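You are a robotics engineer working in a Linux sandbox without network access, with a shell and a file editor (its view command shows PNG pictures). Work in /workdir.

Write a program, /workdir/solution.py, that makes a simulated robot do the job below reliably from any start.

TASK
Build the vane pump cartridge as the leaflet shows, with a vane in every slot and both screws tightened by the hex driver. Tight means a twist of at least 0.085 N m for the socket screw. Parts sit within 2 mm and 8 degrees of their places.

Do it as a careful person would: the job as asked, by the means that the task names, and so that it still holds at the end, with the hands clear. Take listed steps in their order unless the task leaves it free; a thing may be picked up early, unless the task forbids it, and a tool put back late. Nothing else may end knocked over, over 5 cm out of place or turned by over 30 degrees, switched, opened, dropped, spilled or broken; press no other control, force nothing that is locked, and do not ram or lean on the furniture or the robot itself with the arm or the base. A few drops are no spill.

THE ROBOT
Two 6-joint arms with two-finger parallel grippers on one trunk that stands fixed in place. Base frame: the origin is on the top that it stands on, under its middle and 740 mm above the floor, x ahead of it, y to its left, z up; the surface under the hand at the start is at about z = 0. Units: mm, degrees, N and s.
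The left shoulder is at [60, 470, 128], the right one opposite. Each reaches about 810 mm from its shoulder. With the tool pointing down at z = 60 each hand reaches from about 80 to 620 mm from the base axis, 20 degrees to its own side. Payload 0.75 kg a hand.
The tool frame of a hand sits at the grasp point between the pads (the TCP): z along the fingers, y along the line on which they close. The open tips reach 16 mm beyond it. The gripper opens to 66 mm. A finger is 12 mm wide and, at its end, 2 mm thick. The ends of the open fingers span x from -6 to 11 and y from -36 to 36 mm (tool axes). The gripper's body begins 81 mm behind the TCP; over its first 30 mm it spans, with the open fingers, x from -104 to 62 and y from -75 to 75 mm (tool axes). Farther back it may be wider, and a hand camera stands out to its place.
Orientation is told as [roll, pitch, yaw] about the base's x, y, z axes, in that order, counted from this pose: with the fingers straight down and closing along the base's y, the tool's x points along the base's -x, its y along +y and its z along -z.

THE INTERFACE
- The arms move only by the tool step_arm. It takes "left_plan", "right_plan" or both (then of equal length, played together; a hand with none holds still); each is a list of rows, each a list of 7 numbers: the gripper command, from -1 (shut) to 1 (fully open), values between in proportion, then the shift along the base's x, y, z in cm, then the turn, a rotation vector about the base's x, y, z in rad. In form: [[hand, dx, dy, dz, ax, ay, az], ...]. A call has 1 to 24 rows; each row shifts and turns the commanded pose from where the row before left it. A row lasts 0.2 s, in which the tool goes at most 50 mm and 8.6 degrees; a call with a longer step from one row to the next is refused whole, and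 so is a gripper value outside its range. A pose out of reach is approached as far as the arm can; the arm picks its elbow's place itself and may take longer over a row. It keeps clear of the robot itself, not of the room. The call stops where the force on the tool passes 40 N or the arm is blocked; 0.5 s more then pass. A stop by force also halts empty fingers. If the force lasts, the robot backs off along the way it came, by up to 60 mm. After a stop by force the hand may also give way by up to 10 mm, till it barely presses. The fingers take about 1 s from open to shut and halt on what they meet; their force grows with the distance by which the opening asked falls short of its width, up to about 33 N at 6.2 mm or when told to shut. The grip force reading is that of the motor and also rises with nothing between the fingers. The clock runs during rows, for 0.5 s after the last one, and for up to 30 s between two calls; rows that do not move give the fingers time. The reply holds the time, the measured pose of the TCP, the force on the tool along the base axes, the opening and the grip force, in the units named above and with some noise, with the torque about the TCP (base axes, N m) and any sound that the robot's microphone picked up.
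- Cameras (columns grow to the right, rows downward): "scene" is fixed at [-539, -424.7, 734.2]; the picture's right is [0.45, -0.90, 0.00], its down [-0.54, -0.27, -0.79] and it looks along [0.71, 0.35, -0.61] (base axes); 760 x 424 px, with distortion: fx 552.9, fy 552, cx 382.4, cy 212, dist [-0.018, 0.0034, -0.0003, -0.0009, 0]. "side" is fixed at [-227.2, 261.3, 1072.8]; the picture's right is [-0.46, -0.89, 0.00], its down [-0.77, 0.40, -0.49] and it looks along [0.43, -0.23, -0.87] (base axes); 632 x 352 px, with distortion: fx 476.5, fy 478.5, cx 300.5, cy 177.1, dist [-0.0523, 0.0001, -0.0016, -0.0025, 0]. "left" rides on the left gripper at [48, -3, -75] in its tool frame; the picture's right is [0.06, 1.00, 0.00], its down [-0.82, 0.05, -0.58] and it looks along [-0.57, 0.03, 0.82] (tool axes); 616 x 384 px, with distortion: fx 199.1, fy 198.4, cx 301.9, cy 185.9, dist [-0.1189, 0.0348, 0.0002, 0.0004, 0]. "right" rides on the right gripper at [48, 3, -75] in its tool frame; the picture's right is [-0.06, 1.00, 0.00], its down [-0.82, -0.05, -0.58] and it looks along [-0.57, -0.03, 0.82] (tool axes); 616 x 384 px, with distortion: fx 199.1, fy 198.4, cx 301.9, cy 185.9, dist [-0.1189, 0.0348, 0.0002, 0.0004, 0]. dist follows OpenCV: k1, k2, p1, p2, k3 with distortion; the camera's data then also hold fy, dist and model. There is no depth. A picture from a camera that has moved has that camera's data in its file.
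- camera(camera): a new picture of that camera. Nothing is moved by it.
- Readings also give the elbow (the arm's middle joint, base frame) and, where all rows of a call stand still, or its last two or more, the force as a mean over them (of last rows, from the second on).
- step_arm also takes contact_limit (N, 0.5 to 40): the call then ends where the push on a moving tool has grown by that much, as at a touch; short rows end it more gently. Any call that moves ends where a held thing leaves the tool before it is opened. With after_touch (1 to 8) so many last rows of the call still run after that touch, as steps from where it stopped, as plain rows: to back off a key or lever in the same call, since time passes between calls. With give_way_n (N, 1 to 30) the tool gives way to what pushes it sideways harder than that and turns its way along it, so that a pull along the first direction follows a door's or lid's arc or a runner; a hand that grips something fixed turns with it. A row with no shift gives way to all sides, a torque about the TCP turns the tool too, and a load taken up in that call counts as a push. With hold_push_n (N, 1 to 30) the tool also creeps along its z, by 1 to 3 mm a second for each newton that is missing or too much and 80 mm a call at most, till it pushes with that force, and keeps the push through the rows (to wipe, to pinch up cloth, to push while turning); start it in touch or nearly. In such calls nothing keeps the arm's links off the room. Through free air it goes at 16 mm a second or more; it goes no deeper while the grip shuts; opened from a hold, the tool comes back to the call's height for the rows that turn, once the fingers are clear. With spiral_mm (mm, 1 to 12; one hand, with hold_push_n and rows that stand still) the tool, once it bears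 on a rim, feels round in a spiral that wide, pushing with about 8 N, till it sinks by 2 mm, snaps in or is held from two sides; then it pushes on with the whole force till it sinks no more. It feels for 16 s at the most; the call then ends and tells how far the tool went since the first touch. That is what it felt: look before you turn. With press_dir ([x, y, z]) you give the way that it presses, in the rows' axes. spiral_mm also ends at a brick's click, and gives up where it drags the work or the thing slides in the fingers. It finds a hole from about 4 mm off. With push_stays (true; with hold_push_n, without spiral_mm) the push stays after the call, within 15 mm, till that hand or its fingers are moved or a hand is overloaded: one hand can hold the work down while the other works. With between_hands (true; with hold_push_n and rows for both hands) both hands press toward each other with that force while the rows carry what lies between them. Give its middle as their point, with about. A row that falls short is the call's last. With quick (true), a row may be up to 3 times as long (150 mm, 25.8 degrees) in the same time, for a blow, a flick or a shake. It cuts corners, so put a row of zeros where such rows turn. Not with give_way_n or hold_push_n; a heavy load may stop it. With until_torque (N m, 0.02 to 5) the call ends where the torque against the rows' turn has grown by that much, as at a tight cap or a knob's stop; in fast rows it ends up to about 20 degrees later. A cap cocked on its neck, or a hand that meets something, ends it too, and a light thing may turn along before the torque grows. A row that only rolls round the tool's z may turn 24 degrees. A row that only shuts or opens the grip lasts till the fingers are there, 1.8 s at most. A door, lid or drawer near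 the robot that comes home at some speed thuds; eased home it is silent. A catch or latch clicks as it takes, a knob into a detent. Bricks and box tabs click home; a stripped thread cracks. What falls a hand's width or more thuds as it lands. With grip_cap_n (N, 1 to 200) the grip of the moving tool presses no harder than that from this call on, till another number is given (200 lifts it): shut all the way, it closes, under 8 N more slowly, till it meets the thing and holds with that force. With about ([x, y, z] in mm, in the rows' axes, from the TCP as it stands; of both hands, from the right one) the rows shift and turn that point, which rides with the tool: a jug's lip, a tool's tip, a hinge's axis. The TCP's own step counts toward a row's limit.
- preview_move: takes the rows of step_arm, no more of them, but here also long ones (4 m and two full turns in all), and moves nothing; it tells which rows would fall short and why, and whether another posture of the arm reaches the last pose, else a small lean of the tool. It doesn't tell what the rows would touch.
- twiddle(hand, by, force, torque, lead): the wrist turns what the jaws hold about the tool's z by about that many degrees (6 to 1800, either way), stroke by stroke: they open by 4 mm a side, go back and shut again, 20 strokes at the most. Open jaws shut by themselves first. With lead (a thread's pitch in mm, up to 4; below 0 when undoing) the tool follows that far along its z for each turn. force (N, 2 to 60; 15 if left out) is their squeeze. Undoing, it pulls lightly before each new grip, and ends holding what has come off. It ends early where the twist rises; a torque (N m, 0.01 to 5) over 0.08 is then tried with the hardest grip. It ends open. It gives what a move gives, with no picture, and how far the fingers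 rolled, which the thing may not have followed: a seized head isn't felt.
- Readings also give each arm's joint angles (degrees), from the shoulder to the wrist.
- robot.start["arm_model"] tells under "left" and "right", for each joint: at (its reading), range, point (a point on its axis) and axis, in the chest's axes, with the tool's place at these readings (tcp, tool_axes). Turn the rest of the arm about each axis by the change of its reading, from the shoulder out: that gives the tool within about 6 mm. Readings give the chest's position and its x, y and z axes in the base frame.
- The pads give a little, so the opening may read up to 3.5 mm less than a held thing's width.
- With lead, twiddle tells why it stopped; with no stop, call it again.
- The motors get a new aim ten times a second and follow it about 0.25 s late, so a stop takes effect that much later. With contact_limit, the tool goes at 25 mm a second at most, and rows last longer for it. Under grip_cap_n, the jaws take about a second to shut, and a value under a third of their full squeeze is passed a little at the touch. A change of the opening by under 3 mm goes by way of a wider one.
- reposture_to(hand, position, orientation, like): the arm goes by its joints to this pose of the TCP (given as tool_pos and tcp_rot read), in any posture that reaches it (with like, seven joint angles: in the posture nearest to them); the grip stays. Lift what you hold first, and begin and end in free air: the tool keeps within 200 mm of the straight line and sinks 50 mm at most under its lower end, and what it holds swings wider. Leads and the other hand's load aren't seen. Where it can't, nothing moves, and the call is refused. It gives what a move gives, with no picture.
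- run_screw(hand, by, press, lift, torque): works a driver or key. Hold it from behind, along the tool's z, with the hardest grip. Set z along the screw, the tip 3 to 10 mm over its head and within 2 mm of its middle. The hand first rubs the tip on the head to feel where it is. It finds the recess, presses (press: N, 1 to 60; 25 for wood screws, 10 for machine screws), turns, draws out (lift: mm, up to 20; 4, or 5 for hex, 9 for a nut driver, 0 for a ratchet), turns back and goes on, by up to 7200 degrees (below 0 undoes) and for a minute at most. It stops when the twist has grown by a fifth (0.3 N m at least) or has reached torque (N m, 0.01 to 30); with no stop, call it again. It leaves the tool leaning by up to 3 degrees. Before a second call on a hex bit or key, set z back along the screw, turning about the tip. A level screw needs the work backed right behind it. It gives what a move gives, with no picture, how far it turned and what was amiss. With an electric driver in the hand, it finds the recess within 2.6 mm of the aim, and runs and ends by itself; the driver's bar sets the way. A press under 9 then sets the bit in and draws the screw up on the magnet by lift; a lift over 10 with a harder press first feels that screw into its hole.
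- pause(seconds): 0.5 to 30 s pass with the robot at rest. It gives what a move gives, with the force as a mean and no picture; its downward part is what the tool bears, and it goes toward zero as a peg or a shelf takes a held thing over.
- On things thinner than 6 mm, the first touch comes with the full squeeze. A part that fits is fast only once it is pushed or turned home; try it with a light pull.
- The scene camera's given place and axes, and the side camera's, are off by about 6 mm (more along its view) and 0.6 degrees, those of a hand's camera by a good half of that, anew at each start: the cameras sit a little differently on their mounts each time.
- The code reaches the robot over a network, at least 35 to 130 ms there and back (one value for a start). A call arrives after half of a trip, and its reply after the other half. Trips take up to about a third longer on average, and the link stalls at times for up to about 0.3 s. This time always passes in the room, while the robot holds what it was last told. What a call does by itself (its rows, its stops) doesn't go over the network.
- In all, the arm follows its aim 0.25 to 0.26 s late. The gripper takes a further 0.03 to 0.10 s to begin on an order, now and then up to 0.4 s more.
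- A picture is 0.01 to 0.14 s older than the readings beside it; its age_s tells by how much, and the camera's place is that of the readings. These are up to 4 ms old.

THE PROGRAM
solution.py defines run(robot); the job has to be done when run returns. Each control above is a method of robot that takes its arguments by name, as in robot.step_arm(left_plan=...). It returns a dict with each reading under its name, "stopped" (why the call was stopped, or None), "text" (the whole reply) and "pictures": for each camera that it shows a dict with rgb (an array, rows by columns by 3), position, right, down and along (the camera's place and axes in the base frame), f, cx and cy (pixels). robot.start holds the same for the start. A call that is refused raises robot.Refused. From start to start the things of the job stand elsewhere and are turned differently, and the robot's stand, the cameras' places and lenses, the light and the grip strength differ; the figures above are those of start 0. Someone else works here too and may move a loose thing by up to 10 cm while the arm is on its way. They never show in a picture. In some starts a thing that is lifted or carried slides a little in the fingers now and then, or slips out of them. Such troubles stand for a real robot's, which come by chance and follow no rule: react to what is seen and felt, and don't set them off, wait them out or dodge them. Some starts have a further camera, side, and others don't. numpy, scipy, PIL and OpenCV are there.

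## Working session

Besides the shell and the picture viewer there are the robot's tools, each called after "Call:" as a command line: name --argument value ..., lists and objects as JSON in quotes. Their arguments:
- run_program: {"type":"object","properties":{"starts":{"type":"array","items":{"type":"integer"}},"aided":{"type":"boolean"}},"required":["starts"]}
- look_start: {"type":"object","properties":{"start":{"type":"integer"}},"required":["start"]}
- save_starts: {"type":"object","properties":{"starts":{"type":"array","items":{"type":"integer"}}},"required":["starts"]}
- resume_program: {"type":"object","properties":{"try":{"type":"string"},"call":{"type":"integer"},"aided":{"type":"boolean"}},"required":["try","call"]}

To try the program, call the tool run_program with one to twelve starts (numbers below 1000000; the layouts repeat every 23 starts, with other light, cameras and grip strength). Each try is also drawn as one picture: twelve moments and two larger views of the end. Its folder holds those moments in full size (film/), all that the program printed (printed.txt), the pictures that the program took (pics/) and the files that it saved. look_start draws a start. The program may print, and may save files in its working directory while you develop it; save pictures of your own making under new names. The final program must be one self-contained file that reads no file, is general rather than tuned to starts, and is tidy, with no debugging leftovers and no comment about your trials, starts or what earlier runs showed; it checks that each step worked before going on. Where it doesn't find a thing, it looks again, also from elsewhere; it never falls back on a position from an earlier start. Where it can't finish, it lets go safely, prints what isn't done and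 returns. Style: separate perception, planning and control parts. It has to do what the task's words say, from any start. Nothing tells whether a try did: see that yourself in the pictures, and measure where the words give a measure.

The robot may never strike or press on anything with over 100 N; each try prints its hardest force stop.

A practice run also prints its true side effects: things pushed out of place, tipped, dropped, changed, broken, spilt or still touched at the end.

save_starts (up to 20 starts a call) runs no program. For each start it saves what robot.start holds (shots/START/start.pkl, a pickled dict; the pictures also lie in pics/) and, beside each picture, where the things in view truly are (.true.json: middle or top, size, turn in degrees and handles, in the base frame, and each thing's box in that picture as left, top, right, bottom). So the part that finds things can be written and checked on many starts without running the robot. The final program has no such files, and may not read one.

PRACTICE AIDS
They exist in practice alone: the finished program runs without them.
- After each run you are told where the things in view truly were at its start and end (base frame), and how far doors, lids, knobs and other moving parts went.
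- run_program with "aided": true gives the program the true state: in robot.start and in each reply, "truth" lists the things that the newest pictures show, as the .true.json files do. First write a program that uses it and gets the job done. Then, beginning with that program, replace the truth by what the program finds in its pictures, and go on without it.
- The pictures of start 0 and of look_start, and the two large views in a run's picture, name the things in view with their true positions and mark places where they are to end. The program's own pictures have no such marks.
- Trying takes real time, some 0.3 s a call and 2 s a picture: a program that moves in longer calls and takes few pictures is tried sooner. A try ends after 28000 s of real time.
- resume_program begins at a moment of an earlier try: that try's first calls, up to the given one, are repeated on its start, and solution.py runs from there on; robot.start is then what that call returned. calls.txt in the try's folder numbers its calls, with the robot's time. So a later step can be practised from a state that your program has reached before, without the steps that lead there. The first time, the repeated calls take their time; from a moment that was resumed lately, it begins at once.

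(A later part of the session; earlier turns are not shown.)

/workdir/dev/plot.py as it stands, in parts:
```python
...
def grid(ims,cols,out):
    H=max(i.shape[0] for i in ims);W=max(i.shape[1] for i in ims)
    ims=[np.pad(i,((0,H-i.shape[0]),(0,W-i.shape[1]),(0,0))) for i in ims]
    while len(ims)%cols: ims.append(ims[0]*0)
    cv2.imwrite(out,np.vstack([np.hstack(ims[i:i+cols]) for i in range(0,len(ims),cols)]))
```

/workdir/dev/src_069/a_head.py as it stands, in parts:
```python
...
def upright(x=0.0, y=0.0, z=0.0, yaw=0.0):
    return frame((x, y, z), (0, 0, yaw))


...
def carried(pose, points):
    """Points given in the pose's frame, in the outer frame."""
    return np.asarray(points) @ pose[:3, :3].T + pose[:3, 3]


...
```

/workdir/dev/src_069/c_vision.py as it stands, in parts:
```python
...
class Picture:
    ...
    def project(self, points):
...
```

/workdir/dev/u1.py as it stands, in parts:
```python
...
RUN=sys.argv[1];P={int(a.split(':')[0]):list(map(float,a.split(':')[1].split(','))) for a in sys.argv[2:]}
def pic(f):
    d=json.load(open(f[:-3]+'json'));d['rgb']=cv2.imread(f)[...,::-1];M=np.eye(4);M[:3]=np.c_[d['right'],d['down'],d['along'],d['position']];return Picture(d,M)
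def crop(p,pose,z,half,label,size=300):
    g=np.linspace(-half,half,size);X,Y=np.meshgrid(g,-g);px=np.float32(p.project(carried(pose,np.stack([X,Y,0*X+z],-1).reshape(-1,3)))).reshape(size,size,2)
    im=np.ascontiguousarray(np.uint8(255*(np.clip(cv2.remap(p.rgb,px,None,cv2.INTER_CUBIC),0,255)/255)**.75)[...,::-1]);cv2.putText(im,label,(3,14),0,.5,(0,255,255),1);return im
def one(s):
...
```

Call:
run_program --starts '[153,154,155,156,157,158,159,160,161,162,163,168]'

```text
start 153: the program ran to its end; ended at 1494 s after 1017 calls; force stops 0; side effects: none; picture: runs/069_start153/film.png
truly, at the start (base frame, mm): port plate middle [228.0, 53.0, 16.0], turned -8.0 degrees; cam ring middle [63.0, 316.0, 10.0], turned 146.0 degrees; slotted rotor middle [118.0, -26.0, 10.0], turned 123.0 degrees; top plate middle [114.0, 187.0, 12.0], turned -175.0 degrees; vane middle [20.0, -118.0, 14.0], turned -5.0 degrees; vane middle [17.0, -151.0, 14.0], turned -5.0 degrees; vane middle [14.0, -185.0, 14.0], turned -5.0 degrees; vane middle [11.0, -219.0, 14.0], turned -5.0 degrees; vane middle [8.0, -253.0, 14.0], turned -5.0 degrees; vane middle [62.0, -121.0, 14.0], turned -5.0 degrees; vane middle [59.0, -155.0, 14.0], turned -5.0 degrees; vane middle [56.0, -189.0, 14.0], turned -5.0 degrees; vane middle [53.0, -223.0, 14.0], turned -5.0 degrees; vane middle [50.0, -257.0, 14.0], turned -5.0 degrees; locating pin middle [155.0, -273.0, 24.0], turned -73.0 degrees; locating pin middle [165.0, -309.0, 24.0], turned -73.0 degrees
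truly, at the end (base frame, mm): port plate middle [219.0, 0.0, 16.0], turned 40.0 degrees; cam ring middle [220.0, 1.0, 24.0], turned 40.0 degrees; slotted rotor middle [219.0, 0.0, 24.0], turned 112.0 degrees; top plate middle [220.0, 0.0, 46.0], turned -140.0 degrees; vane middle [237.0, 1.0, 24.0], turned -177.0 degrees; vane middle [212.0, 18.0, 24.0], turned 113.0 degrees; vane middle [215.0, -18.0, 24.0], turned -104.0 degrees; vane middle [226.0, -17.0, 24.0], turned -68.0 degrees; vane middle [235.0, -10.0, 24.0], turned -32.0 degrees; locating pin middle [223.0, 34.0, 24.0], turned -62.0 degrees; locating pin middle [217.0, -33.0, 24.0], turned 118.0 degrees; socket screw middle [187.0, 12.0, 29.0], turned -22.0 degrees; socket screw middle [251.0, -11.0, 29.0], turned -122.0 degrees; hex driver middle [202.0, -437.0, 71.0], turned -73.0 degrees; screw block middle [178.0, -355.0, 17.0], turned -73.0 degrees; vane block middle [35.0, -196.0, 5.0], turned -95.0 degrees
The cartridge is built, both screws are tight and the driver is back in its holder.

start 154: the program ran to its end; ended at 1723 s after 1149 calls; force stops 0; side effects: none; picture: runs/069_start154/film.png
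truly, at the start (base frame, mm): port plate middle [128.0, 36.0, 16.0], turned -112.0 degrees; cam ring middle [3.0, 134.0, 10.0], turned 113.0 degrees; slotted rotor middle [-89.0, 301.0, 10.0], turned -72.0 degrees; top plate middle [8.0, 315.0, 12.0], turned 177.0 degrees; vane middle [6.0, -99.0, 14.0], turned -3.0 degrees; vane middle [5.0, -133.0, 14.0], turned -3.0 degrees; vane middle [3.0, -167.0, 14.0], turned -3.0 degrees; vane middle [1.0, -201.0, 14.0], turned -3.0 degrees; vane middle [0.0, -235.0, 14.0], turned -3.0 degrees; vane middle [48.0, -101.0, 14.0], turned -3.0 degrees; vane middle [47.0, -135.0, 14.0], turned -3.0 degrees; vane middle [45.0, -169.0, 14.0], turned -3.0 degrees; vane middle [43.0, -203.0, 14.0], turned -3.0 degrees; vane middle [42.0, -237.0, 14.0], turned -3.0 degrees; locating pin middle [135.0, -103.0, 24.0], turned -57.0 degrees; locating pin middle [156.0, -134.0, 24.0], turned -57.0 degrees
truly, at the end (base frame, mm): port plate middle [152.0, 25.0, 16.0], turned -130.0 degrees; cam ring middle [152.0, 24.0, 24.0], turned 50.0 degrees; slotted rotor middle [152.0, 25.0, 24.0], turned -96.0 degrees; top plate middle [153.0, 25.0, 46.0], turned -131.0 degrees; locating pin middle [150.0, 58.0, 24.0], turned -50.0 degrees; locating pin middle [155.0, -9.0, 24.0], turned 50.0 degrees; socket screw middle [119.0, 31.0, 29.0], turned -70.0 degrees; socket screw middle [186.0, 18.0, 29.0], turned -23.0 degrees; hex driver middle [228.0, -246.0, 71.0], turned -57.0 degrees; lid middle [500.0, -400.0, 153.0], turned -85.0 degrees; penetrating oil can middle [500.0, -400.0, 81.0], turned -85.0 degrees; leaflet middle [430.0, 185.0, 133.0], turned -106.0 degrees; screw block middle [182.0, -174.0, 17.0], turned -57.0 degrees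; vane block middle [28.0, -193.0, 5.0], turned -94.0 degrees
The cartridge is built, both screws are tight and the driver is back in its holder.

start 155: the program ran to its end; ended at 1504 s after 1021 calls; force stops 0; side effects: none; picture: runs/069_start155/film.png
truly, at the start (base frame, mm): port plate middle [196.0, -5.0, 16.0], turned -15.0 degrees; cam ring middle [-4.0, 121.0, 10.0], turned 86.0 degrees; slotted rotor middle [66.0, 276.0, 10.0], turned -112.0 degrees; top plate middle [245.0, 208.0, 12.0], turned -38.0 degrees; vane middle [39.0, -118.0, 14.0], turned -19.0 degrees; vane middle [27.0, -150.0, 14.0], turned -19.0 degrees; vane middle [16.0, -182.0, 14.0], turned -19.0 degrees; vane middle [5.0, -214.0, 14.0], turned -19.0 degrees; vane middle [-7.0, -246.0, 14.0], turned -19.0 degrees; vane middle [78.0, -132.0, 14.0], turned -19.0 degrees; vane middle [67.0, -164.0, 14.0], turned -19.0 degrees; vane middle [56.0, -196.0, 14.0], turned -19.0 degrees; vane middle [44.0, -228.0, 14.0], turned -19.0 degrees; vane middle [33.0, -260.0, 14.0], turned -19.0 degrees; locating pin middle [204.0, -162.0, 24.0], turned -64.0 degrees; locating pin middle [220.0, -196.0, 24.0], turned -64.0 degrees
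truly, at the end (base frame, mm): port plate middle [200.0, -7.0, 16.0], turned 44.0 degrees; cam ring middle [200.0, -7.0, 24.0], turned 44.0 degrees; slotted rotor middle [200.0, -7.0, 24.0], turned -100.0 degrees; top plate middle [200.0, -7.0, 46.0], turned -136.0 degrees; vane middle [214.0, 6.0, 24.0], turned 44.0 degrees; vane middle [216.0, -16.0, 24.0], turned -27.0 degrees; vane middle [218.0, -4.0, 24.0], turned 9.0 degrees; vane middle [184.0, 1.0, 24.0], turned -28.0 degrees; vane middle [192.0, 9.0, 24.0], turned -64.0 degrees; vane middle [182.0, -10.0, 24.0], turned 9.0 degrees; vane middle [187.0, -20.0, 24.0], turned 45.0 degrees; vane middle [197.0, -26.0, 24.0], turned 80.0 degrees; vane middle [208.0, -23.0, 24.0], turned 116.0 degrees; vane middle [203.0, 11.0, 24.0], turned -100.0 degrees; locating pin middle [201.0, 27.0, 24.0], turned -95.0 degrees; locating pin middle [200.0, -41.0, 24.0], turned 104.0 degrees
The cartridge is built, both screws are tight and the driver is back in its holder.

start 156: the program ran to its end; ended at 1598 s after 1087 calls; force stops 0; side effects: none; picture: runs/069_start156/film.png
truly, at the start (base frame, mm): port plate middle [174.0, -6.0, 16.0], turned 18.0 degrees; cam ring middle [180.0, -177.0, 10.0], turned 118.0 degrees; slotted rotor middle [222.0, -354.0, 10.0], turned -95.0 degrees; top plate middle [-44.0, -315.0, 12.0], turned 141.0 degrees; vane middle [241.0, 130.0, 14.0], turned 161.0 degrees; vane middle [252.0, 162.0, 14.0], turned 161.0 degrees; vane middle [264.0, 194.0, 14.0], turned 161.0 degrees; vane middle [275.0, 226.0, 14.0], turned 161.0 degrees; vane middle [286.0, 259.0, 14.0], turned 161.0 degrees; vane middle [202.0, 144.0, 14.0], turned 161.0 degrees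; vane middle [213.0, 176.0, 14.0], turned 161.0 degrees; vane middle [224.0, 208.0, 14.0], turned 161.0 degrees; vane middle [235.0, 240.0, 14.0], turned 161.0 degrees; vane middle [246.0, 272.0, 14.0], turned 161.0 degrees; locating pin middle [29.0, 94.0, 24.0], turned 94.0 degrees; locating pin middle [27.0, 132.0, 24.0], turned 94.0 degrees
truly, at the end (base frame, mm): port plate middle [175.0, -3.0, 16.0], turned 78.0 degrees; cam ring middle [175.0, -3.0, 24.0], turned 78.0 degrees; slotted rotor middle [176.0, -3.0, 24.0], turned -70.0 degrees; top plate middle [175.0, -3.0, 46.0], turned 79.0 degrees; vane middle [160.0, 8.0, 24.0], turned 148.0 degrees; vane middle [191.0, 9.0, 24.0], turned -141.0 degrees; vane middle [194.0, -2.0, 24.0], turned -178.0 degrees; vane middle [182.0, -21.0, 24.0], turned -71.0 degrees; vane middle [171.0, -21.0, 24.0], turned -105.0 degrees; vane middle [169.0, 15.0, 24.0], turned 110.0 degrees; vane middle [158.0, -4.0, 24.0], turned -178.0 degrees; vane middle [161.0, -14.0, 24.0], turned 38.0 degrees; vane middle [181.0, 15.0, 24.0], turned -104.0 degrees; vane middle [191.0, -13.0, 24.0], turned 146.0 degrees; locating pin middle [194.0, -32.0, 24.0], turned 20.0 degrees; locating pin middle [157.0, 26.0, 24.0], turned -82.0 degrees
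The cartridge is built, both screws are tight and the driver is back in its holder.

start 157: the program ran to its end; ended at 1810 s after 1212 calls; force stops 0; side effects: none; picture: runs/069_start157/film.png
truly, at the start (base frame, mm): port plate middle [217.0, 78.0, 16.0], turned -50.0 degrees; cam ring middle [28.0, 160.0, 10.0], turned -62.0 degrees; slotted rotor middle [76.0, 312.0, 10.0], turned 35.0 degrees; top plate middle [239.0, 241.0, 12.0], turned -7.0 degrees; vane middle [29.0, -160.0, 14.0], turned 28.0 degrees; vane middle [45.0, -190.0, 14.0], turned 28.0 degrees; vane middle [61.0, -220.0, 14.0], turned 28.0 degrees; vane middle [77.0, -250.0, 14.0], turned 28.0 degrees; vane middle [93.0, -280.0, 14.0], turned 28.0 degrees; vane middle [67.0, -141.0, 14.0], turned 28.0 degrees; vane middle [83.0, -171.0, 14.0], turned 28.0 degrees; vane middle [98.0, -201.0, 14.0], turned 28.0 degrees; vane middle [114.0, -231.0, 14.0], turned 28.0 degrees; vane middle [130.0, -261.0, 14.0], turned 28.0 degrees; locating pin middle [221.0, -63.0, 24.0], turned -70.0 degrees; locating pin middle [234.0, -99.0, 24.0], turned -70.0 degrees
truly, at the end (base frame, mm): port plate middle [171.0, 17.0, 16.0], turned -138.0 degrees; cam ring middle [171.0, 17.0, 24.0], turned -138.0 degrees; slotted rotor middle [171.0, 17.0, 24.0], turned 9.0 degrees; top plate middle [171.0, 18.0, 46.0], turned 42.0 degrees; vane middle [173.0, 35.0, 24.0], turned 81.0 degrees; vane middle [154.0, 25.0, 24.0], turned 154.0 degrees; vane middle [153.0, 14.0, 24.0], turned -170.0 degrees; vane middle [179.0, 0.0, 24.0], turned -62.0 degrees; vane middle [184.0, 30.0, 24.0], turned 45.0 degrees; vane middle [158.0, 4.0, 24.0], turned 46.0 degrees; vane middle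 [168.0, -1.0, 24.0], turned 81.0 degrees; vane middle [188.0, 8.0, 24.0], turned -27.0 degrees; vane middle [189.0, 20.0, 24.0], turned 8.0 degrees; vane middle [162.0, 33.0, 24.0], turned 117.0 degrees; locating pin middle [173.0, 51.0, 24.0], turned -59.0 degrees; locating pin middle [169.0, -17.0, 24.0], turned 102.0 degrees
The cartridge is built, both screws are tight and the driver is back in its holder.

start 158: the program ran to its end; ended at 1661 s after 1091 calls; force stops 0; side effects: none; picture: runs/069_start158/film.png
truly, at the start (base frame, mm): port plate middle [129.0, 44.0, 16.0], turned 119.0 degrees; cam ring middle [138.0, 248.0, 10.0], turned 177.0 degrees; slotted rotor middle [125.0, 343.0, 10.0], turned 119.0 degrees; top plate middle [249.0, 9.0, 12.0], turned 8.0 degrees; vane middle [10.0, -166.0, 14.0], turned -8.0 degrees; vane middle [5.0, -200.0, 14.0], turned -8.0 degrees; vane middle [1.0, -234.0, 14.0], turned -8.0 degrees; vane middle [-4.0, -267.0, 14.0], turned -8.0 degrees; vane middle [-8.0, -301.0, 14.0], turned -8.0 degrees; vane middle [51.0, -172.0, 14.0], turned -8.0 degrees; vane middle [47.0, -205.0, 14.0], turned -8.0 degrees; vane middle [42.0, -239.0, 14.0], turned -8.0 degrees; vane middle [38.0, -273.0, 14.0], turned -8.0 degrees; vane middle [33.0, -307.0, 14.0], turned -8.0 degrees; locating pin middle [200.0, -98.0, 24.0], turned -105.0 degrees; locating pin middle [191.0, -135.0, 24.0], turned -105.0 degrees
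truly, at the end (base frame, mm): port plate middle [145.0, 21.0, 16.0], turned 49.0 degrees; cam ring middle [146.0, 21.0, 24.0], turned -131.0 degrees; slotted rotor middle [145.0, 21.0, 24.0], turned 122.0 degrees; top plate middle [146.0, 21.0, 46.0], turned 49.0 degrees; locating pin middle [143.0, 55.0, 24.0], turned -92.0 degrees; locating pin middle [148.0, -13.0, 24.0], turned 110.0 degrees; socket screw middle [112.0, 27.0, 29.0], turned -125.0 degrees; socket screw middle [179.0, 15.0, 29.0], turned -53.0 degrees; hex driver middle [157.0, -263.0, 71.0], turned -105.0 degrees; lid middle [550.0, -550.0, 153.0], turned -85.0 degrees; screw block middle [179.0, -181.0, 17.0], turned -105.0 degrees; penetrating oil can middle [550.0, -550.0, 81.0], turned -85.0 degrees; vane block middle [26.0, -213.0, 5.0], turned -95.0 degrees; leaflet middle [450.0, -79.0, 133.0], turned -93.0 degrees
The cartridge is built, both screws are tight and the driver is back in its holder.

start 159: the program ran to its end; ended at 1417 s after 947 calls; force stops 1, the hardest at 40 N; side effects: none; picture: runs/069_start159/film.png
truly, at the start (base frame, mm): port plate middle [130.0, -80.0, 16.0], turned -82.0 degrees; cam ring middle [118.0, 64.0, 10.0], turned -78.0 degrees; slotted rotor middle [69.0, 167.0, 10.0], turned -122.0 degrees; top plate middle [288.0, 297.0, 12.0], turned -21.0 degrees; vane middle [-1.0, -208.0, 14.0], turned 25.0 degrees; vane middle [14.0, -239.0, 14.0], turned 25.0 degrees; vane middle [29.0, -270.0, 14.0], turned 25.0 degrees; vane middle [43.0, -300.0, 14.0], turned 25.0 degrees; vane middle [58.0, -331.0, 14.0], turned 25.0 degrees; vane middle [37.0, -190.0, 14.0], turned 25.0 degrees; vane middle [52.0, -221.0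, 14.0], turned 25.0 degrees; vane middle [67.0, -252.0, 14.0], turned 25.0 degrees; vane middle [81.0, -282.0, 14.0], turned 25.0 degrees; vane middle [96.0, -313.0, 14.0], turned 25.0 degrees; locating pin middle [220.0, -194.0, 24.0], turned -67.0 degrees; locating pin middle [235.0, -229.0, 24.0], turned -67.0 degrees
truly, at the end (base frame, mm): port plate middle [144.0, -57.0, 16.0], turned -134.0 degrees; cam ring middle [144.0, -57.0, 24.0], turned 46.0 degrees; slotted rotor middle [144.0, -57.0, 24.0], turned -66.0 degrees; top plate middle [144.0, -58.0, 46.0], turned -134.0 degrees; locating pin middle [145.0, -91.0, 24.0], turned 126.0 degrees; locating pin middle [143.0, -23.0, 24.0], turned -95.0 degrees; socket screw middle [177.0, -65.0, 29.0], turned 152.0 degrees; socket screw middle [111.0, -49.0, 29.0], turned 94.0 degrees; hex driver middle [283.0, -352.0, 71.0], turned -66.0 degrees; screw block middle [251.0, -274.0, 17.0], turned -67.0 degrees; vane block middle [51.0, -260.0, 5.0], turned -70.0 degrees; lid middle [550.0, -500.0, 153.0], turned -85.0 degrees; leaflet middle [454.0, -50.0, 133.0], turned -83.0 degrees; penetrating oil can middle [550.0, -500.0, 81.0], turned -85.0 degrees
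The cartridge is built, both screws are tight and the driver is back in its holder.

start 160: the program ran to its end; ended at 1651 s after 1064 calls; force stops 0; side effects: none; picture: runs/069_start160/film.png
truly, at the start (base frame, mm): port plate middle [147.0, -79.0, 16.0], turned -6.0 degrees; cam ring middle [215.0, -390.0, 10.0], turned -68.0 degrees; slotted rotor middle [-33.0, -112.0, 10.0], turned 91.0 degrees; top plate middle [176.0, -210.0, 12.0], turned -100.0 degrees; vane middle [219.0, 87.0, 14.0], turned 147.0 degrees; vane middle [237.0, 115.0, 14.0], turned 147.0 degrees; vane middle [256.0, 143.0, 14.0], turned 147.0 degrees; vane middle [275.0, 172.0, 14.0], turned 147.0 degrees; vane middle [293.0, 200.0, 14.0], turned 147.0 degrees; vane middle [184.0, 110.0, 14.0], turned 147.0 degrees; vane middle [202.0, 138.0, 14.0], turned 147.0 degrees; vane middle [221.0, 166.0, 14.0], turned 147.0 degrees; vane middle [240.0, 195.0, 14.0], turned 147.0 degrees; vane middle [258.0, 223.0, 14.0], turned 147.0 degrees; locating pin middle [12.0, 113.0, 24.0], turned 68.0 degrees; locating pin middle [27.0, 148.0, 24.0], turned 68.0 degrees
truly, at the end (base frame, mm): port plate middle [151.0, -12.0, 16.0], turned -109.0 degrees; cam ring middle [151.0, -12.0, 24.0], turned -109.0 degrees; slotted rotor middle [151.0, -12.0, 24.0], turned -37.0 degrees; top plate middle [151.0, -12.0, 46.0], turned -109.0 degrees; vane middle [157.0, 7.0, 24.0], turned -108.0 degrees; vane middle [137.0, -1.0, 24.0], turned 144.0 degrees; vane middle [170.0, -12.0, 24.0], turned 179.0 degrees; vane middle [166.0, -23.0, 24.0], turned 143.0 degrees; vane middle [145.0, -29.0, 24.0], turned -108.0 degrees; vane middle [166.0, -1.0, 24.0], turned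 -145.0 degrees; vane middle [146.0, 5.0, 24.0], turned 108.0 degrees; vane middle [133.0, -12.0, 24.0], turned 179.0 degrees; vane middle [136.0, -22.0, 24.0], turned 35.0 degrees; vane middle [157.0, -29.0, 24.0], turned -73.0 degrees; locating pin middle [166.0, -43.0, 24.0], turned -28.0 degrees; locating pin middle [136.0, 18.0, 24.0], turned -99.0 degrees
The cartridge is built, both screws are tight and the driver is back in its holder.

start 161: the program ran to its end; ended at 1529 s after 999 calls; force stops 0; side effects: none; picture: runs/069_start161/film.png
truly, at the start (base frame, mm): port plate middle [130.0, 37.0, 16.0], turned -100.0 degrees; cam ring middle [246.0, -66.0, 10.0], turned -98.0 degrees; slotted rotor middle [79.0, 187.0, 10.0], turned -2.0 degrees; top plate middle [181.0, 172.0, 12.0], turned -164.0 degrees; vane middle [86.0, -96.0, 14.0], turned -35.0 degrees; vane middle [67.0, -124.0, 14.0], turned -35.0 degrees; vane middle [47.0, -151.0, 14.0], turned -35.0 degrees; vane middle [27.0, -179.0, 14.0], turned -35.0 degrees; vane middle [8.0, -207.0, 14.0], turned -35.0 degrees; vane middle [120.0, -120.0, 14.0], turned -35.0 degrees; vane middle [101.0, -148.0, 14.0], turned -35.0 degrees; vane middle [81.0, -176.0, 14.0], turned -35.0 degrees; vane middle [62.0, -203.0, 14.0], turned -35.0 degrees; vane middle [42.0, -231.0, 14.0], turned -35.0 degrees; locating pin middle [213.0, -179.0, 24.0], turned -87.0 degrees; locating pin middle [215.0, -217.0, 24.0], turned -87.0 degrees
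truly, at the end (base frame, mm): port plate middle [153.0, 22.0, 16.0], turned -131.0 degrees; cam ring middle [153.0, 22.0, 24.0], turned 50.0 degrees; slotted rotor middle [153.0, 22.0, 24.0], turned -22.0 degrees; top plate middle [153.0, 22.0, 46.0], turned -130.0 degrees; locating pin middle [150.0, 56.0, 24.0], turned -49.0 degrees; locating pin middle [156.0, -12.0, 24.0], turned 109.0 degrees; socket screw middle [119.0, 28.0, 29.0], turned -68.0 degrees; socket screw middle [186.0, 16.0, 29.0], turned -24.0 degrees; hex driver middle [219.0, -350.0, 71.0], turned -87.0 degrees; screw block middle [215.0, -266.0, 17.0], turned -87.0 degrees; vane block middle [62.0, -175.0, 5.0], turned -125.0 degrees; lid middle [550.0, -500.0, 153.0], turned -85.0 degrees; penetrating oil can middle [550.0, -500.0, 81.0], turned -85.0 degrees; leaflet middle [463.0, 1.0, 133.0], turned -98.0 degrees
The cartridge is built, both screws are tight and the driver is back in its holder.

start 162: the program ran to its end; ended at 1501 s after 1003 calls; force stops 0; side effects: none; picture: runs/069_start162/film.png
truly, at the start (base frame, mm): port plate middle [176.0, 24.0, 16.0], turned -167.0 degrees; cam ring middle [224.0, -116.0, 10.0], turned 35.0 degrees; slotted rotor middle [250.0, -302.0, 10.0], turned -20.0 degrees; top plate middle [-3.0, -184.0, 12.0], turned 131.0 degrees; vane middle [162.0, 167.0, 14.0], turned 150.0 degrees; vane middle [179.0, 197.0, 14.0], turned 150.0 degrees; vane middle [196.0, 226.0, 14.0], turned 150.0 degrees; vane middle [213.0, 256.0, 14.0], turned 150.0 degrees; vane middle [230.0, 285.0, 14.0], turned 150.0 degrees; vane middle [126.0, 188.0, 14.0], turned 150.0 degrees; vane middle [143.0, 218.0, 14.0], turned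 150.0 degrees; vane middle [160.0, 247.0, 14.0], turned 150.0 degrees; vane middle [177.0, 277.0, 14.0], turned 150.0 degrees; vane middle [193.0, 306.0, 14.0], turned 150.0 degrees; locating pin middle [28.0, 150.0, 24.0], turned 93.0 degrees; locating pin middle [26.0, 188.0, 24.0], turned 93.0 degrees
truly, at the end (base frame, mm): port plate middle [180.0, 27.0, 16.0], turned -167.0 degrees; cam ring middle [179.0, 27.0, 24.0], turned 14.0 degrees; slotted rotor middle [179.0, 27.0, 24.0], turned -23.0 degrees; top plate middle [179.0, 28.0, 46.0], turned -166.0 degrees; locating pin middle [162.0, -1.0, 24.0], turned 33.0 degrees; socket screw middle [203.0, 3.0, 29.0], turned 75.0 degrees; socket screw middle [156.0, 52.0, 29.0], turned 90.0 degrees; hex driver middle [21.0, 320.0, 71.0], turned -84.0 degrees; vane block middle [177.0, 239.0, 5.0], turned 61.0 degrees; screw block middle [24.0, 235.0, 17.0], turned 93.0 degrees
The cartridge is built, both screws are tight and the driver is back in its holder.

start 163: the program ran to its end; ended at 1615 s after 1071 calls; force stops 0; side effects: none; picture: runs/069_start163/film.png
truly, at the start (base frame, mm): port plate middle [257.0, 170.0, 16.0], turned 148.0 degrees; cam ring middle [252.0, 19.0, 10.0], turned -116.0 degrees; slotted rotor middle [25.0, 221.0, 10.0], turned -138.0 degrees; top plate middle [179.0, 336.0, 12.0], turned -100.0 degrees; locating pin middle [287.0, -132.0, 24.0], turned -119.0 degrees; locating pin middle [269.0, -166.0, 24.0], turned -119.0 degrees; socket screw middle [251.0, -199.0, 25.0], turned -119.0 degrees; socket screw middle [233.0, -232.0, 25.0], turned -119.0 degrees; leaflet middle [461.0, 51.0, 133.0], turned -83.0 degrees; hex driver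 middle [206.0, -282.0, 71.0], turned -119.0 degrees; lid middle [550.0, -550.0, 153.0], turned -85.0 degrees; screw block middle [247.0, -207.0, 17.0], turned -119.0 degrees; penetrating oil can middle [550.0, -550.0, 81.0], turned -85.0 degrees; vane block middle [77.0, -253.0, 5.0], turned -81.0 degrees
truly, at the end (base frame, mm): port plate middle [145.0, 16.0, 16.0], turned -128.0 degrees; cam ring middle [145.0, 17.0, 24.0], turned -129.0 degrees; slotted rotor middle [145.0, 16.0, 24.0], turned -167.0 degrees; top plate middle [145.0, 17.0, 46.0], turned -129.0 degrees; locating pin middle [149.0, -17.0, 24.0], turned -24.0 degrees; locating pin middle [141.0, 50.0, 24.0], turned -111.0 degrees; socket screw middle [178.0, 11.0, 29.0], turned 176.0 degrees; socket screw middle [111.0, 21.0, 29.0], turned -66.0 degrees; hex driver middle [204.0, -284.0, 71.0], turned -117.0 degrees; screw block middle [245.0, -210.0, 17.0], turned -119.0 degrees; vane block middle [75.0, -252.0, 5.0], turned -87.0 degrees; lid middle [550.0, -550.0, 153.0], turned -85.0 degrees; penetrating oil can middle [550.0, -550.0, 81.0], turned -85.0 degrees
The cartridge is built, both screws are tight and the driver is back in its holder.

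start 168: the program ran to its end; ended at 1361 s after 908 calls; force stops 0; side effects: none; picture: runs/069_start168/film.png
truly, at the start (base frame, mm): port plate middle [139.0, 10.0, 16.0], turned -98.0 degrees; cam ring middle [-13.0, 269.0, 10.0], turned 130.0 degrees; slotted rotor middle [188.0, 347.0, 10.0], turned -176.0 degrees; top plate middle [126.0, 154.0, 12.0], turned -109.0 degrees; locating pin middle [278.0, -82.0, 24.0], turned -105.0 degrees; locating pin middle [268.0, -118.0, 24.0], turned -105.0 degrees; socket screw middle [258.0, -155.0, 25.0], turned -105.0 degrees; socket screw middle [248.0, -192.0, 25.0], turned -105.0 degrees; lid middle [550.0, -450.0, 153.0], turned -85.0 degrees; penetrating oil can middle [550.0, -450.0, 81.0], turned -85.0 degrees; hex driver middle [233.0, -246.0, 71.0], turned -105.0 degrees; screw block middle [256.0, -164.0, 17.0], turned -105.0 degrees; torch middle [770.0, 510.0, 22.0], turned 115.0 degrees; vane block middle [97.0, -209.0, 5.0], turned -70.0 degrees
truly, at the end (base frame, mm): port plate middle [138.0, 12.0, 16.0], turned -98.0 degrees; cam ring middle [138.0, 11.0, 24.0], turned 82.0 degrees; slotted rotor middle [138.0, 11.0, 24.0], turned -168.0 degrees; top plate middle [138.0, 11.0, 46.0], turned -98.0 degrees; locating pin middle [118.0, 39.0, 24.0], turned -157.0 degrees; locating pin middle [159.0, -16.0, 24.0], turned 83.0 degrees; socket screw middle [107.0, -1.0, 29.0], turned -141.0 degrees; socket screw middle [170.0, 24.0, 29.0], turned -13.0 degrees; hex driver middle [232.0, -248.0, 71.0], turned -105.0 degrees; lid middle [550.0, -450.0, 153.0], turned -85.0 degrees; penetrating oil can middle [550.0, -450.0, 81.0], turned -85.0 degrees; vane block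 middle [99.0, -218.0, 5.0], turned -71.0 degrees; screw block middle [255.0, -166.0, 17.0], turned -105.0 degrees
The cartridge is built, both screws are tight and the driver is back in its holder.
```

```bash
cd /workdir && cat dev/u1.py; cat dev/u2.py; python3 dev/u1.py 069 153:219,0,40 154:152,25,-130 155:200,-7,44 156:175,-3,78 157:171,17,-138 158:145,21,49 159:144,-57,-134 160:151,-12,-109 161:153,22,-131 162:180,27,-167 163:145,16,-128 168:138,12,-98; ls runs/069_start159; head -5 runs/069_start159/calls.txt; grep -il "stop" runs/069_start159/*.txt
```

```text
exec(open('/workdir/dev/show.py').read().split("if __name__")[0])
from multiprocessing import Pool
cv2.setNumThreads(1);VERB=0
RUN=sys.argv[1];P={int(a.split(':')[0]):list(map(float,a.split(':')[1].split(','))) for a in sys.argv[2:]}
def pic(f):
    d=json.load(open(f[:-3]+'json'));d['rgb']=cv2.imread(f)[...,::-1];M=np.eye(4);M[:3]=np.c_[d['right'],d['down'],d['along'],d['position']];return Picture(d,M)
def crop(p,pose,z,half,label,size=300):
    g=np.linspace(-half,half,size);X,Y=np.meshgrid(g,-g);px=np.float32(p.project(carried(pose,np.stack([X,Y,0*X+z],-1).reshape(-1,3)))).reshape(size,size,2)
    im=np.ascontiguousarray(np.uint8(255*(np.clip(cv2.remap(p.rgb,px,None,cv2.INTER_CUBIC),0,255)/255)**.75)[...,::-1]);cv2.putText(im,label,(3,14),0,.5,(0,255,255),1);return im
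def one(s):
    D=f'/workdir/runs/{RUN}_start{s}/';x,y,yaw=P[s];plate=upright(x,y,0,yaw)
    C=[l.split() for l in open(D+'calls.txt')];C=[(int(c[0]),float(c[1]),c[3]) for c in C if c and c[0].isdigit()]
    cams=[c[0] for c in C if c[2]=='camera'];F=sorted(glob.glob(D+'pics/*.png'),key=lambda f:int(f.split('/')[-1].split('_')[0]))[-len(cams):]
    gaps=[(a[0],round(b[1]-a[1])) for a,b in zip(C,C[1:]) if a[2]=='camera' and b[1]-a[1]>9 and a[0]>40]
    b=Bench();b.built['pin']=[upright(*h,SOCKET_FLOOR) for h in PIN_HOLES];b.built['rotor']=b.built['cam ring']=[1];opn=b.looks('port plate');b.built['top plate']=[1];shut=b.looks('port plate')
    cov=np.diag([6,6,4,3,3,4.])**2;out={}
    for n,f in list(zip(cams,F))[::-1]:
        p=pic(f);c=p.project(carried(plate,(0,0,35)))
        if not(200<c[0]<420 and 35<c[1]<200 and p.camera[2,3]<275): continue
        if 'shut' not in out:
            fit=locate(p,shut.shape,plate,cov,42)
            if fit.share>.5: out['shut']=crop(p,fit.pose,47,50,f'{s} call {n}')
        elif p.camera[2,3]<200:
            fit=locate(p,opn.shape,plate,cov,42)
            if fit.share>.62 and p.camera[2,3]>150:
                r=best_turn(p,TELLTALES['rotor'],fit.pose@upright(z=PORT_HEIGHT),18,.8)
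                if r.share>.6:
                    k=sum(bool(shows_at(p,'vane',r.pose@upright(yaw=a)@upright(18.5))) for a in SLOT_ANGLES)
                    out['open']=crop(p,fit.pose,34,32,f'{s} call {n} vanes {k}')
                    if k==10 or out.get('tries',0)>3: break
                    out['tries']=out.get('tries',0)+1
    return s,out,gaps
if __name__=='__main__':
    R=Pool(2).map(one,list(P),1);Z=np.zeros((300,300,3),np.uint8)
    for s,o,g in R: print(s,list(o),g)
    grid([o.get('open',Z) for _,o,_ in R]+[Z]*(-len(R)%6)+[o.get('shut',Z) for _,o,_ in R],6)
exec(open('/workdir/dev/off.py').read())
ims=[]
for a in sys.argv[2:]:
    s,lo,hi=map(int,a.split(':'));D=f'/workdir/runs/{sys.argv[1]}_start{s}/'
    cams=[int(l.split()[0]) for l in open(D+'calls.txt') if l.split()[-1]=='camera'];F=sorted(glob.glob(D+'pics/*.png'),key=lambda f:int(f.split('/')[-1].split('_')[0]))[-len(cams):]
    for n,f in zip(cams,F):
        if lo<=n<=hi:
            im=np.ascontiguousarray(np.uint8(255*(cv2.imread(f)[:250,160:460]/255)**.75));cv2.putText(im,f'{s} {n}',(3,14),0,.5,(0,0,255),1);ims.append(im)
print(len(ims));grid(ims[:24],6)
153 ['shut', 'open'] []
154 ['shut', 'open', 'tries'] []
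155 ['shut', 'open'] []
156 ['shut', 'open'] []
157 ['shut', 'open'] []
158 ['shut', 'open'] []
159 ['shut', 'open'] []
160 ['shut', 'open'] []
161 ['shut', 'open'] []
162 ['shut', 'open'] []
163 ['shut', 'open'] []
168 ['shut', 'open'] []
calls.txt
film
film.png
pics
printed.txt
solution.py
1 3.8 s step_arm
2 7.2 s step_arm
3 8.6 s step_arm
4 9.4 s step_arm
5 9.5 s camera
```

View /workdir/v/a.png

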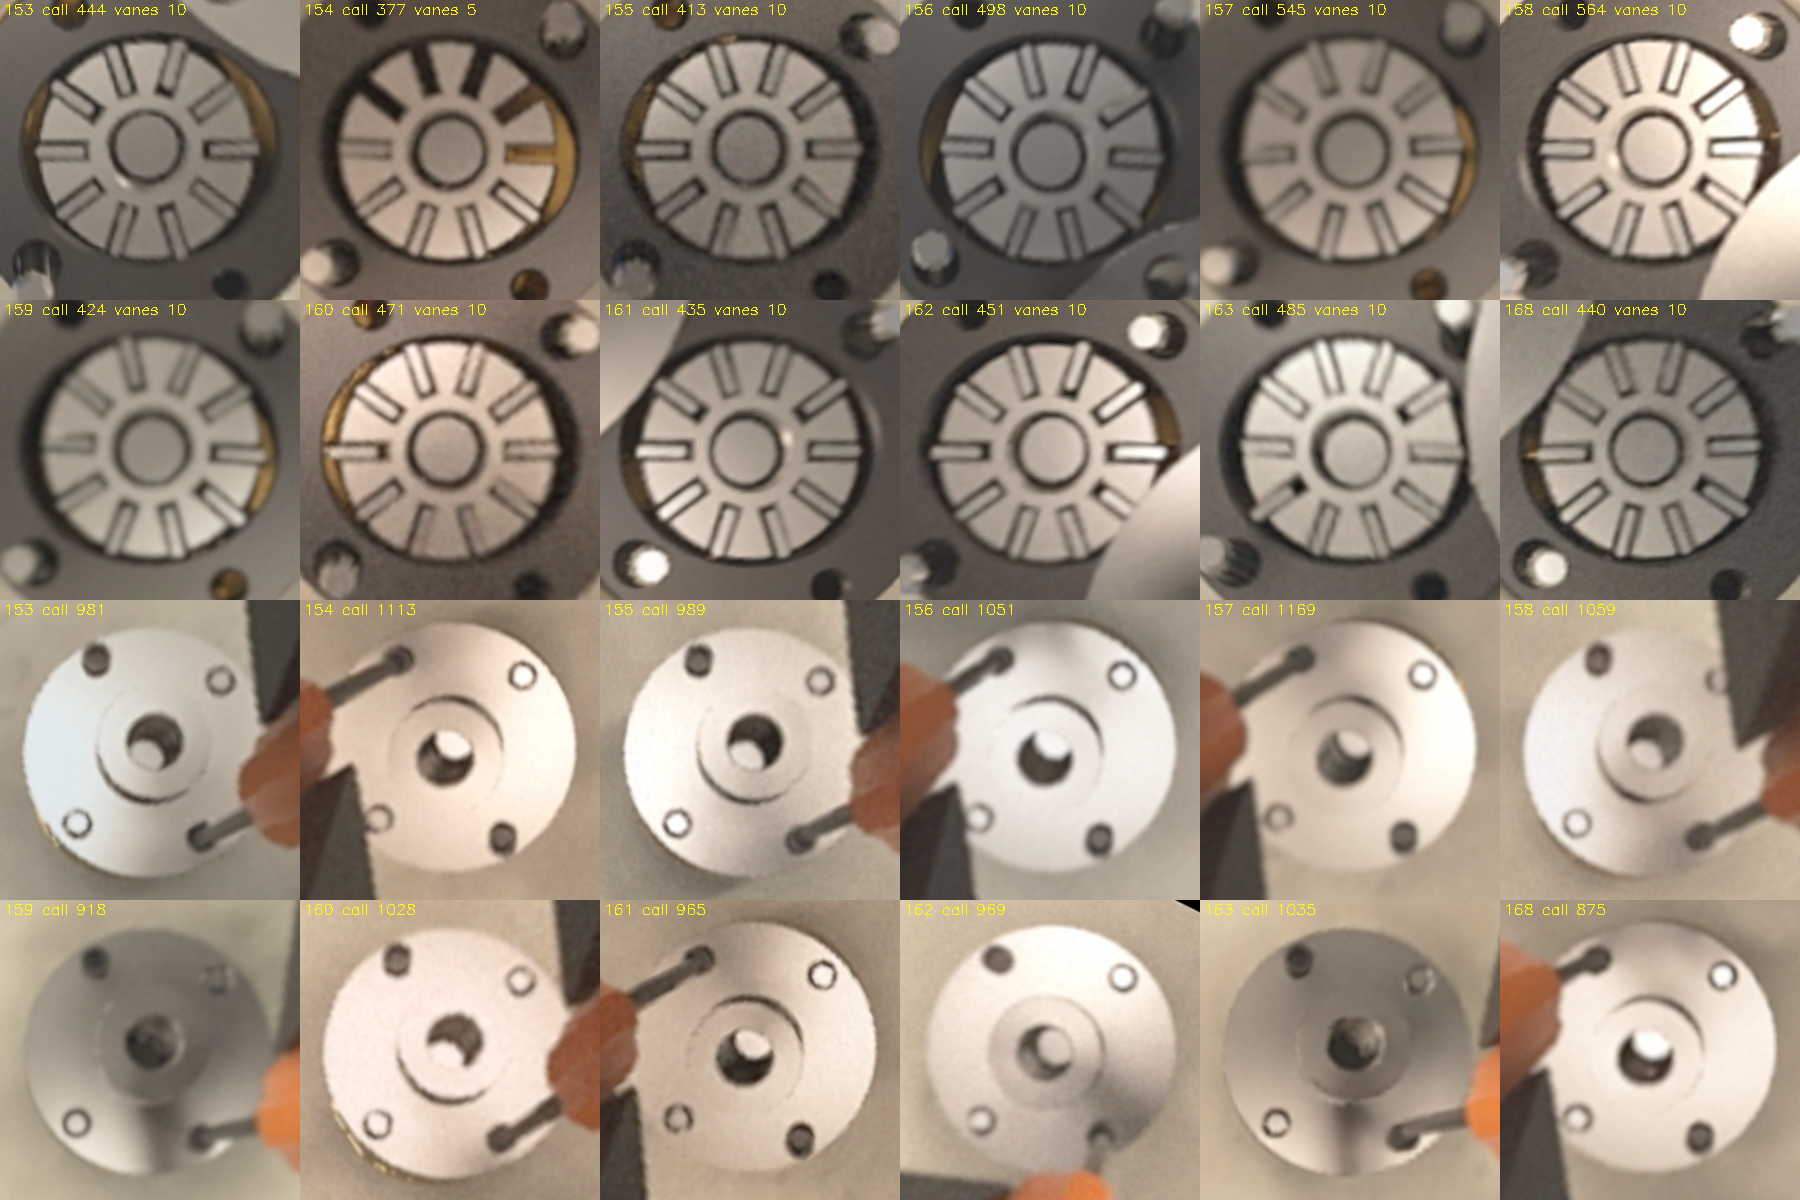

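```bash
cd /workdir && cat > dev/u3.py <<'E'
src=open('/workdir/dev/u1.py').read().split("def one(s)")[0]
exec(src)
ims=[]
def pics(s):
    D=f'/workdir/runs/{RUN}_start{s}/'
    C=[l.split() for l in open(D+'calls.txt')];C=[(int(c[0]),float(c[1]),c[3]) for c in C if c and c[0].isdigit()]
    cams=[c[0] for c in C if c[2]=='camera'];F=sorted(glob.glob(D+'pics/*.png'),key=lambda f:int(f.split('/')[-1].split('_')[0]))[-len(cams):]
    return list(zip(cams,F))
for s,(x,y,yaw) in P.items():
    plate=upright(x,y,0,yaw)
    for n,f in pics(s):
        if 440<n<560:
            p=pic(f);c=p.project(carried(plate,(0,0,35)))
            if 150<c[0]<470 and 20<c[1]<230 and p.camera[2,3]<260: ims.append(crop(p,plate,34,45,f'{s} call {n}'))
ims=ims[:18];ims+=[np.zeros((300,300,3),np.uint8)]*(-len(ims)%6)
for s in (155,156,157,160,162):
    n,f=pics(s)[-1];im=np.ascontiguousarray(cv2.imread(f)[:300,160:460]);cv2.putText(im,f'{s} {n}',(3,14),0,.5,(0,0,255),1);ims.append(im)
grid(ims,6)
E
python3 dev/u3.py 069 154:152,25,-130
```

```text
(no output)
```

View /workdir/v/a.png

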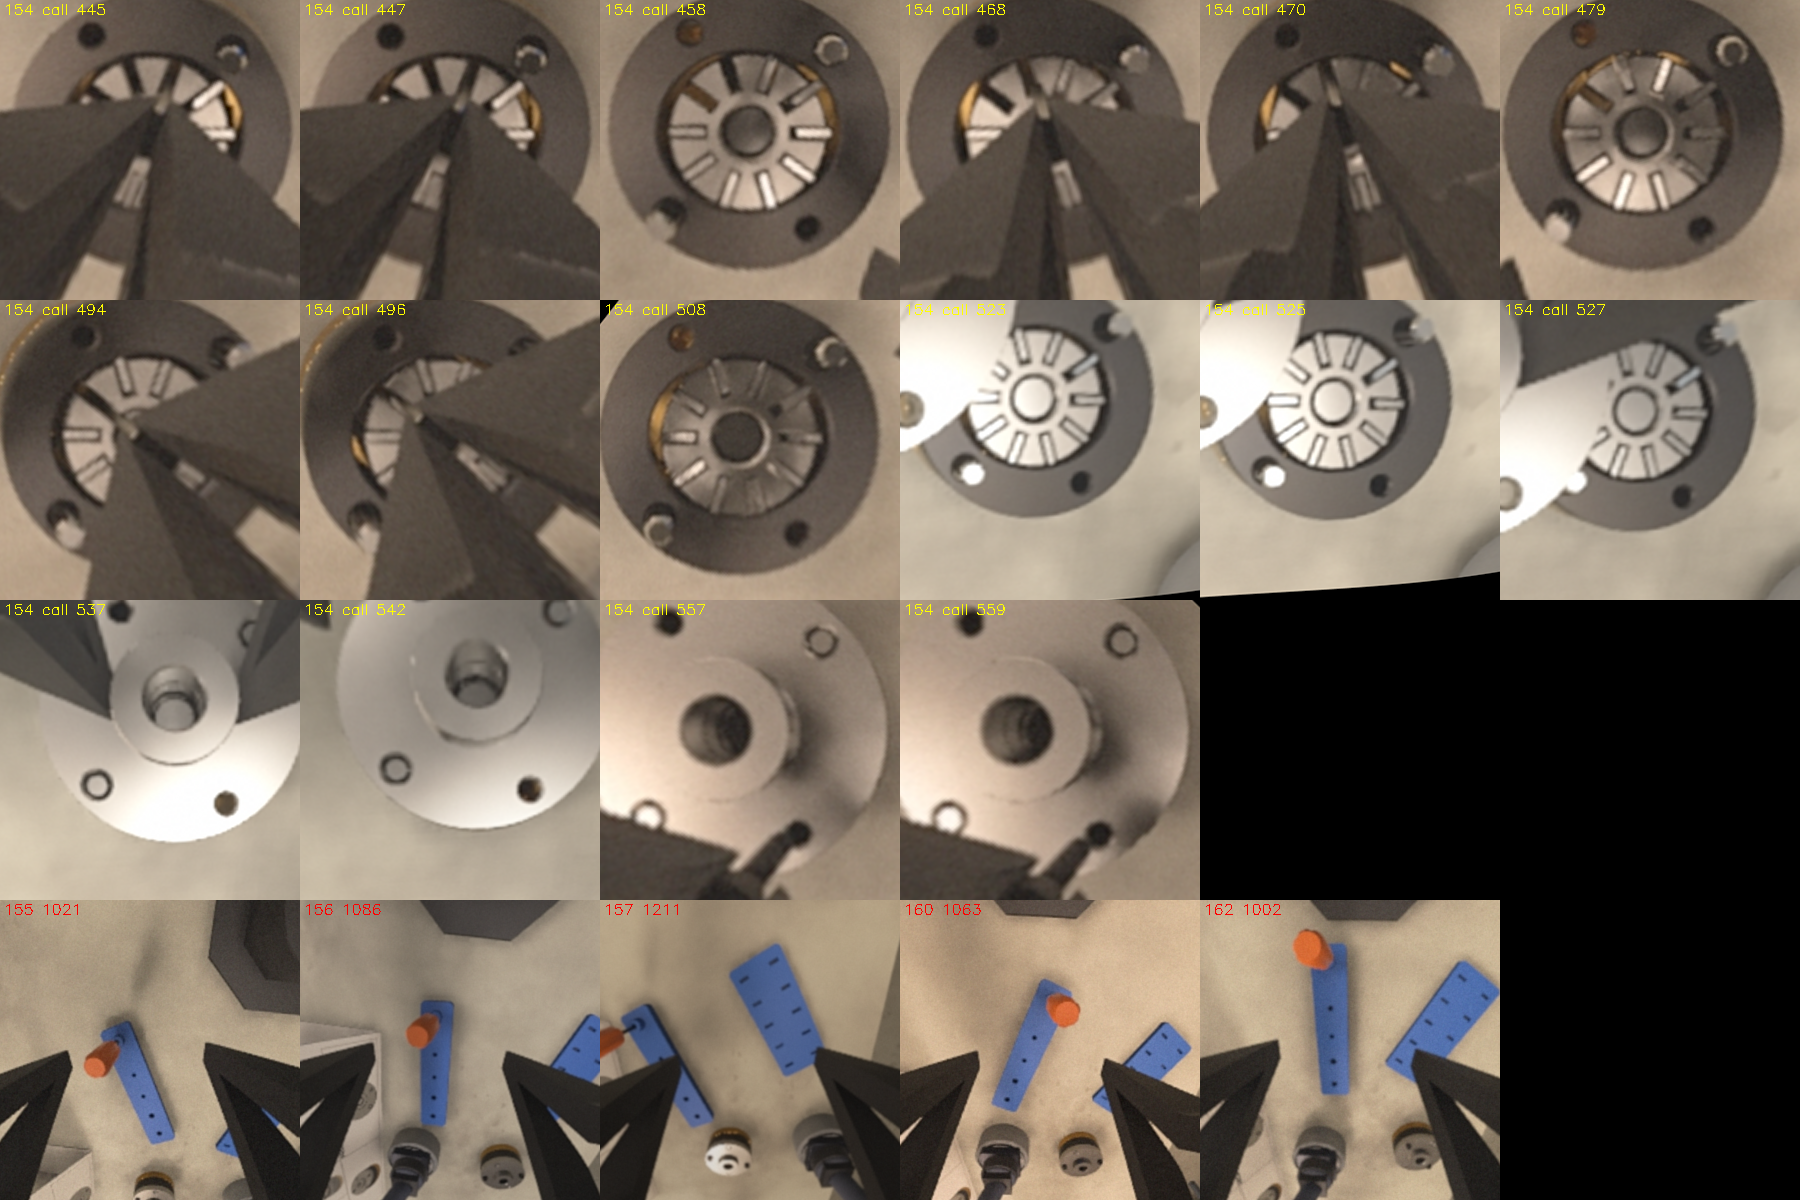

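```bash
cd /workdir && python3 mk.py && cat src/z_dev.py && grep -n "stopped" src/f_control.py
```

```text
import pickle, base64, traceback, zlib, time, io
np.set_printoptions(suppress=True, precision=2, linewidth=250)
BIAS = {}; DOUBT = []; DROP = {}; LOG = []; NOTES = []; SAID = []
def say(*a):
    SAID.append('%4d ' % REC.n + ' '.join(map(str, a)))
class Rec:
    def __init__(s, r): s.r = r; s.start = r.start; s.Refused = r.Refused; s.n = 0; s.truth = []
    def __getattr__(s, name):
        def f(**k):
            r = getattr(s.r, name)(**k); s.n += 1
            q = {a: v for a, v in r.items() if a != 'text'}; s.truth = r.get('truth', [])
            q['pictures'] = {c: {a: v for a, v in d.items() if a != 'rgb'} for c, d in r.get('pictures', {}).items()}
            LOG.append((s.n, name, k, q))
            bad = {a: v for a, v in r.items() if v and not a.startswith(('left_', 'right_', 'chest', 'left joints', 'right joints', 'stopped ', 'stops so')) and a not in ('t', 'text', 'truth', 'pictures', 'taken')}
            if bad: say('   !!', bad)
            return r
        return f
def sabotage(job, arm, kind):
    if DROP.get(kind):
        arm.follow([upright(*DROP[kind].pop(0)) @ arm.aim]); p = arm.tool @ arm.held.pose; arm.grip(min(66, arm.opening + 12)); raise Dropped(kind, p)
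def screws(): return [(int(t['centre'][2]), int(t['yaw'])) for t in REC.truth if t['name'] in ('port plate', 'socket screw')]
def note(picture, items, tag=''):
    NOTES.append(dict(n=picture.n, tag=tag, stance=vars(picture.stance), camera=picture.camera, free=zlib.compress(np.packbits(picture.free).tobytes()), opening=picture.opening,
        held=getattr(picture, 'held', None), items=[(vars(s), p) for s, p in items]))
_pi = Picture.hide_fingers
def _hf(s, tool, opening): s.n = REC.n; s.opening = opening; _pi(s, tool, opening)
Picture.hide_fingers = _hf
class PK(pickle.Pickler):
    def persistent_id(s, o):
        if isinstance(o, Rec): return 'robot'
        if isinstance(o, type) and globals().get(o.__name__) is o: return o.__name__
class UNP(pickle.Unpickler):
    def persistent_load(s, i): return REC if i == 'robot' else globals()[i]
def dumps(o):
    b = io.BytesIO(); PK(b).dump(o); return b.getvalue()
def slim(job):
    for k in ('pictures', 'truth', 'text'): job.link.readings.pop(k, None)
def run(robot):
    global REC
    REC = Rec(robot); first = 0; t0 = time.time(); c0 = time.process_time()
    if STATE: job, first, REC.n = UNP(io.BytesIO(zlib.decompress(base64.b64decode(STATE)))).load()
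    else: job = Job(REC)
    if STATE: job.__dict__ = {**vars(Job(REC)), **vars(job)}; job.bench.__dict__ = {**vars(Bench()), **vars(job.bench)}
    if STATE:
        for o in job.bench.belief.sightings + list(job.bench.places.values()) + [q.place for q in job.bench.belief.sightings]: o.doubt = o.doubt[[0, -1]]
        if job.place_of_work is None and first > 2: job.place_of_work = job.bench.pose('port plate')
    try:
        i = words = 0; BEFORE(job)
        for i, (words, f) in enumerate(job.steps()):
            if i < first: continue
            if i >= LAST: break
            say('== step', i, words, 't', job.link.readings['t'])
            job.persist(f)
            slim(job); open('state%02d.bin' % (i + 1), 'wb').write(zlib.compress(dumps((job, i + 1, REC.n))))
        say('== end t', job.link.readings['t']); print('done', REC.n, job.link.readings['t'])
        EXTRA(job)
    except Exception as e: say(traceback.format_exc()); print('FAILED', i, words, REC.n, repr(e))
    print('real %d cpu %d' % (time.time() - t0, time.process_time() - c0))
    open('said.txt', 'w').write('\n'.join(SAID) + '\n')
    pickle.dump((LOG, NOTES), open('log.pkl', 'wb'))
def EXTRA(job): pass
def BEFORE(job): pass
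98:        cut_short = bool(reply["stopped"]) or any("out of reach" in key for key in reply)
136:            raise Setback(f"the {self.side} arm was stopped on its way")
195:            raise Setback(f"the {self.side} wrist was stopped")
```

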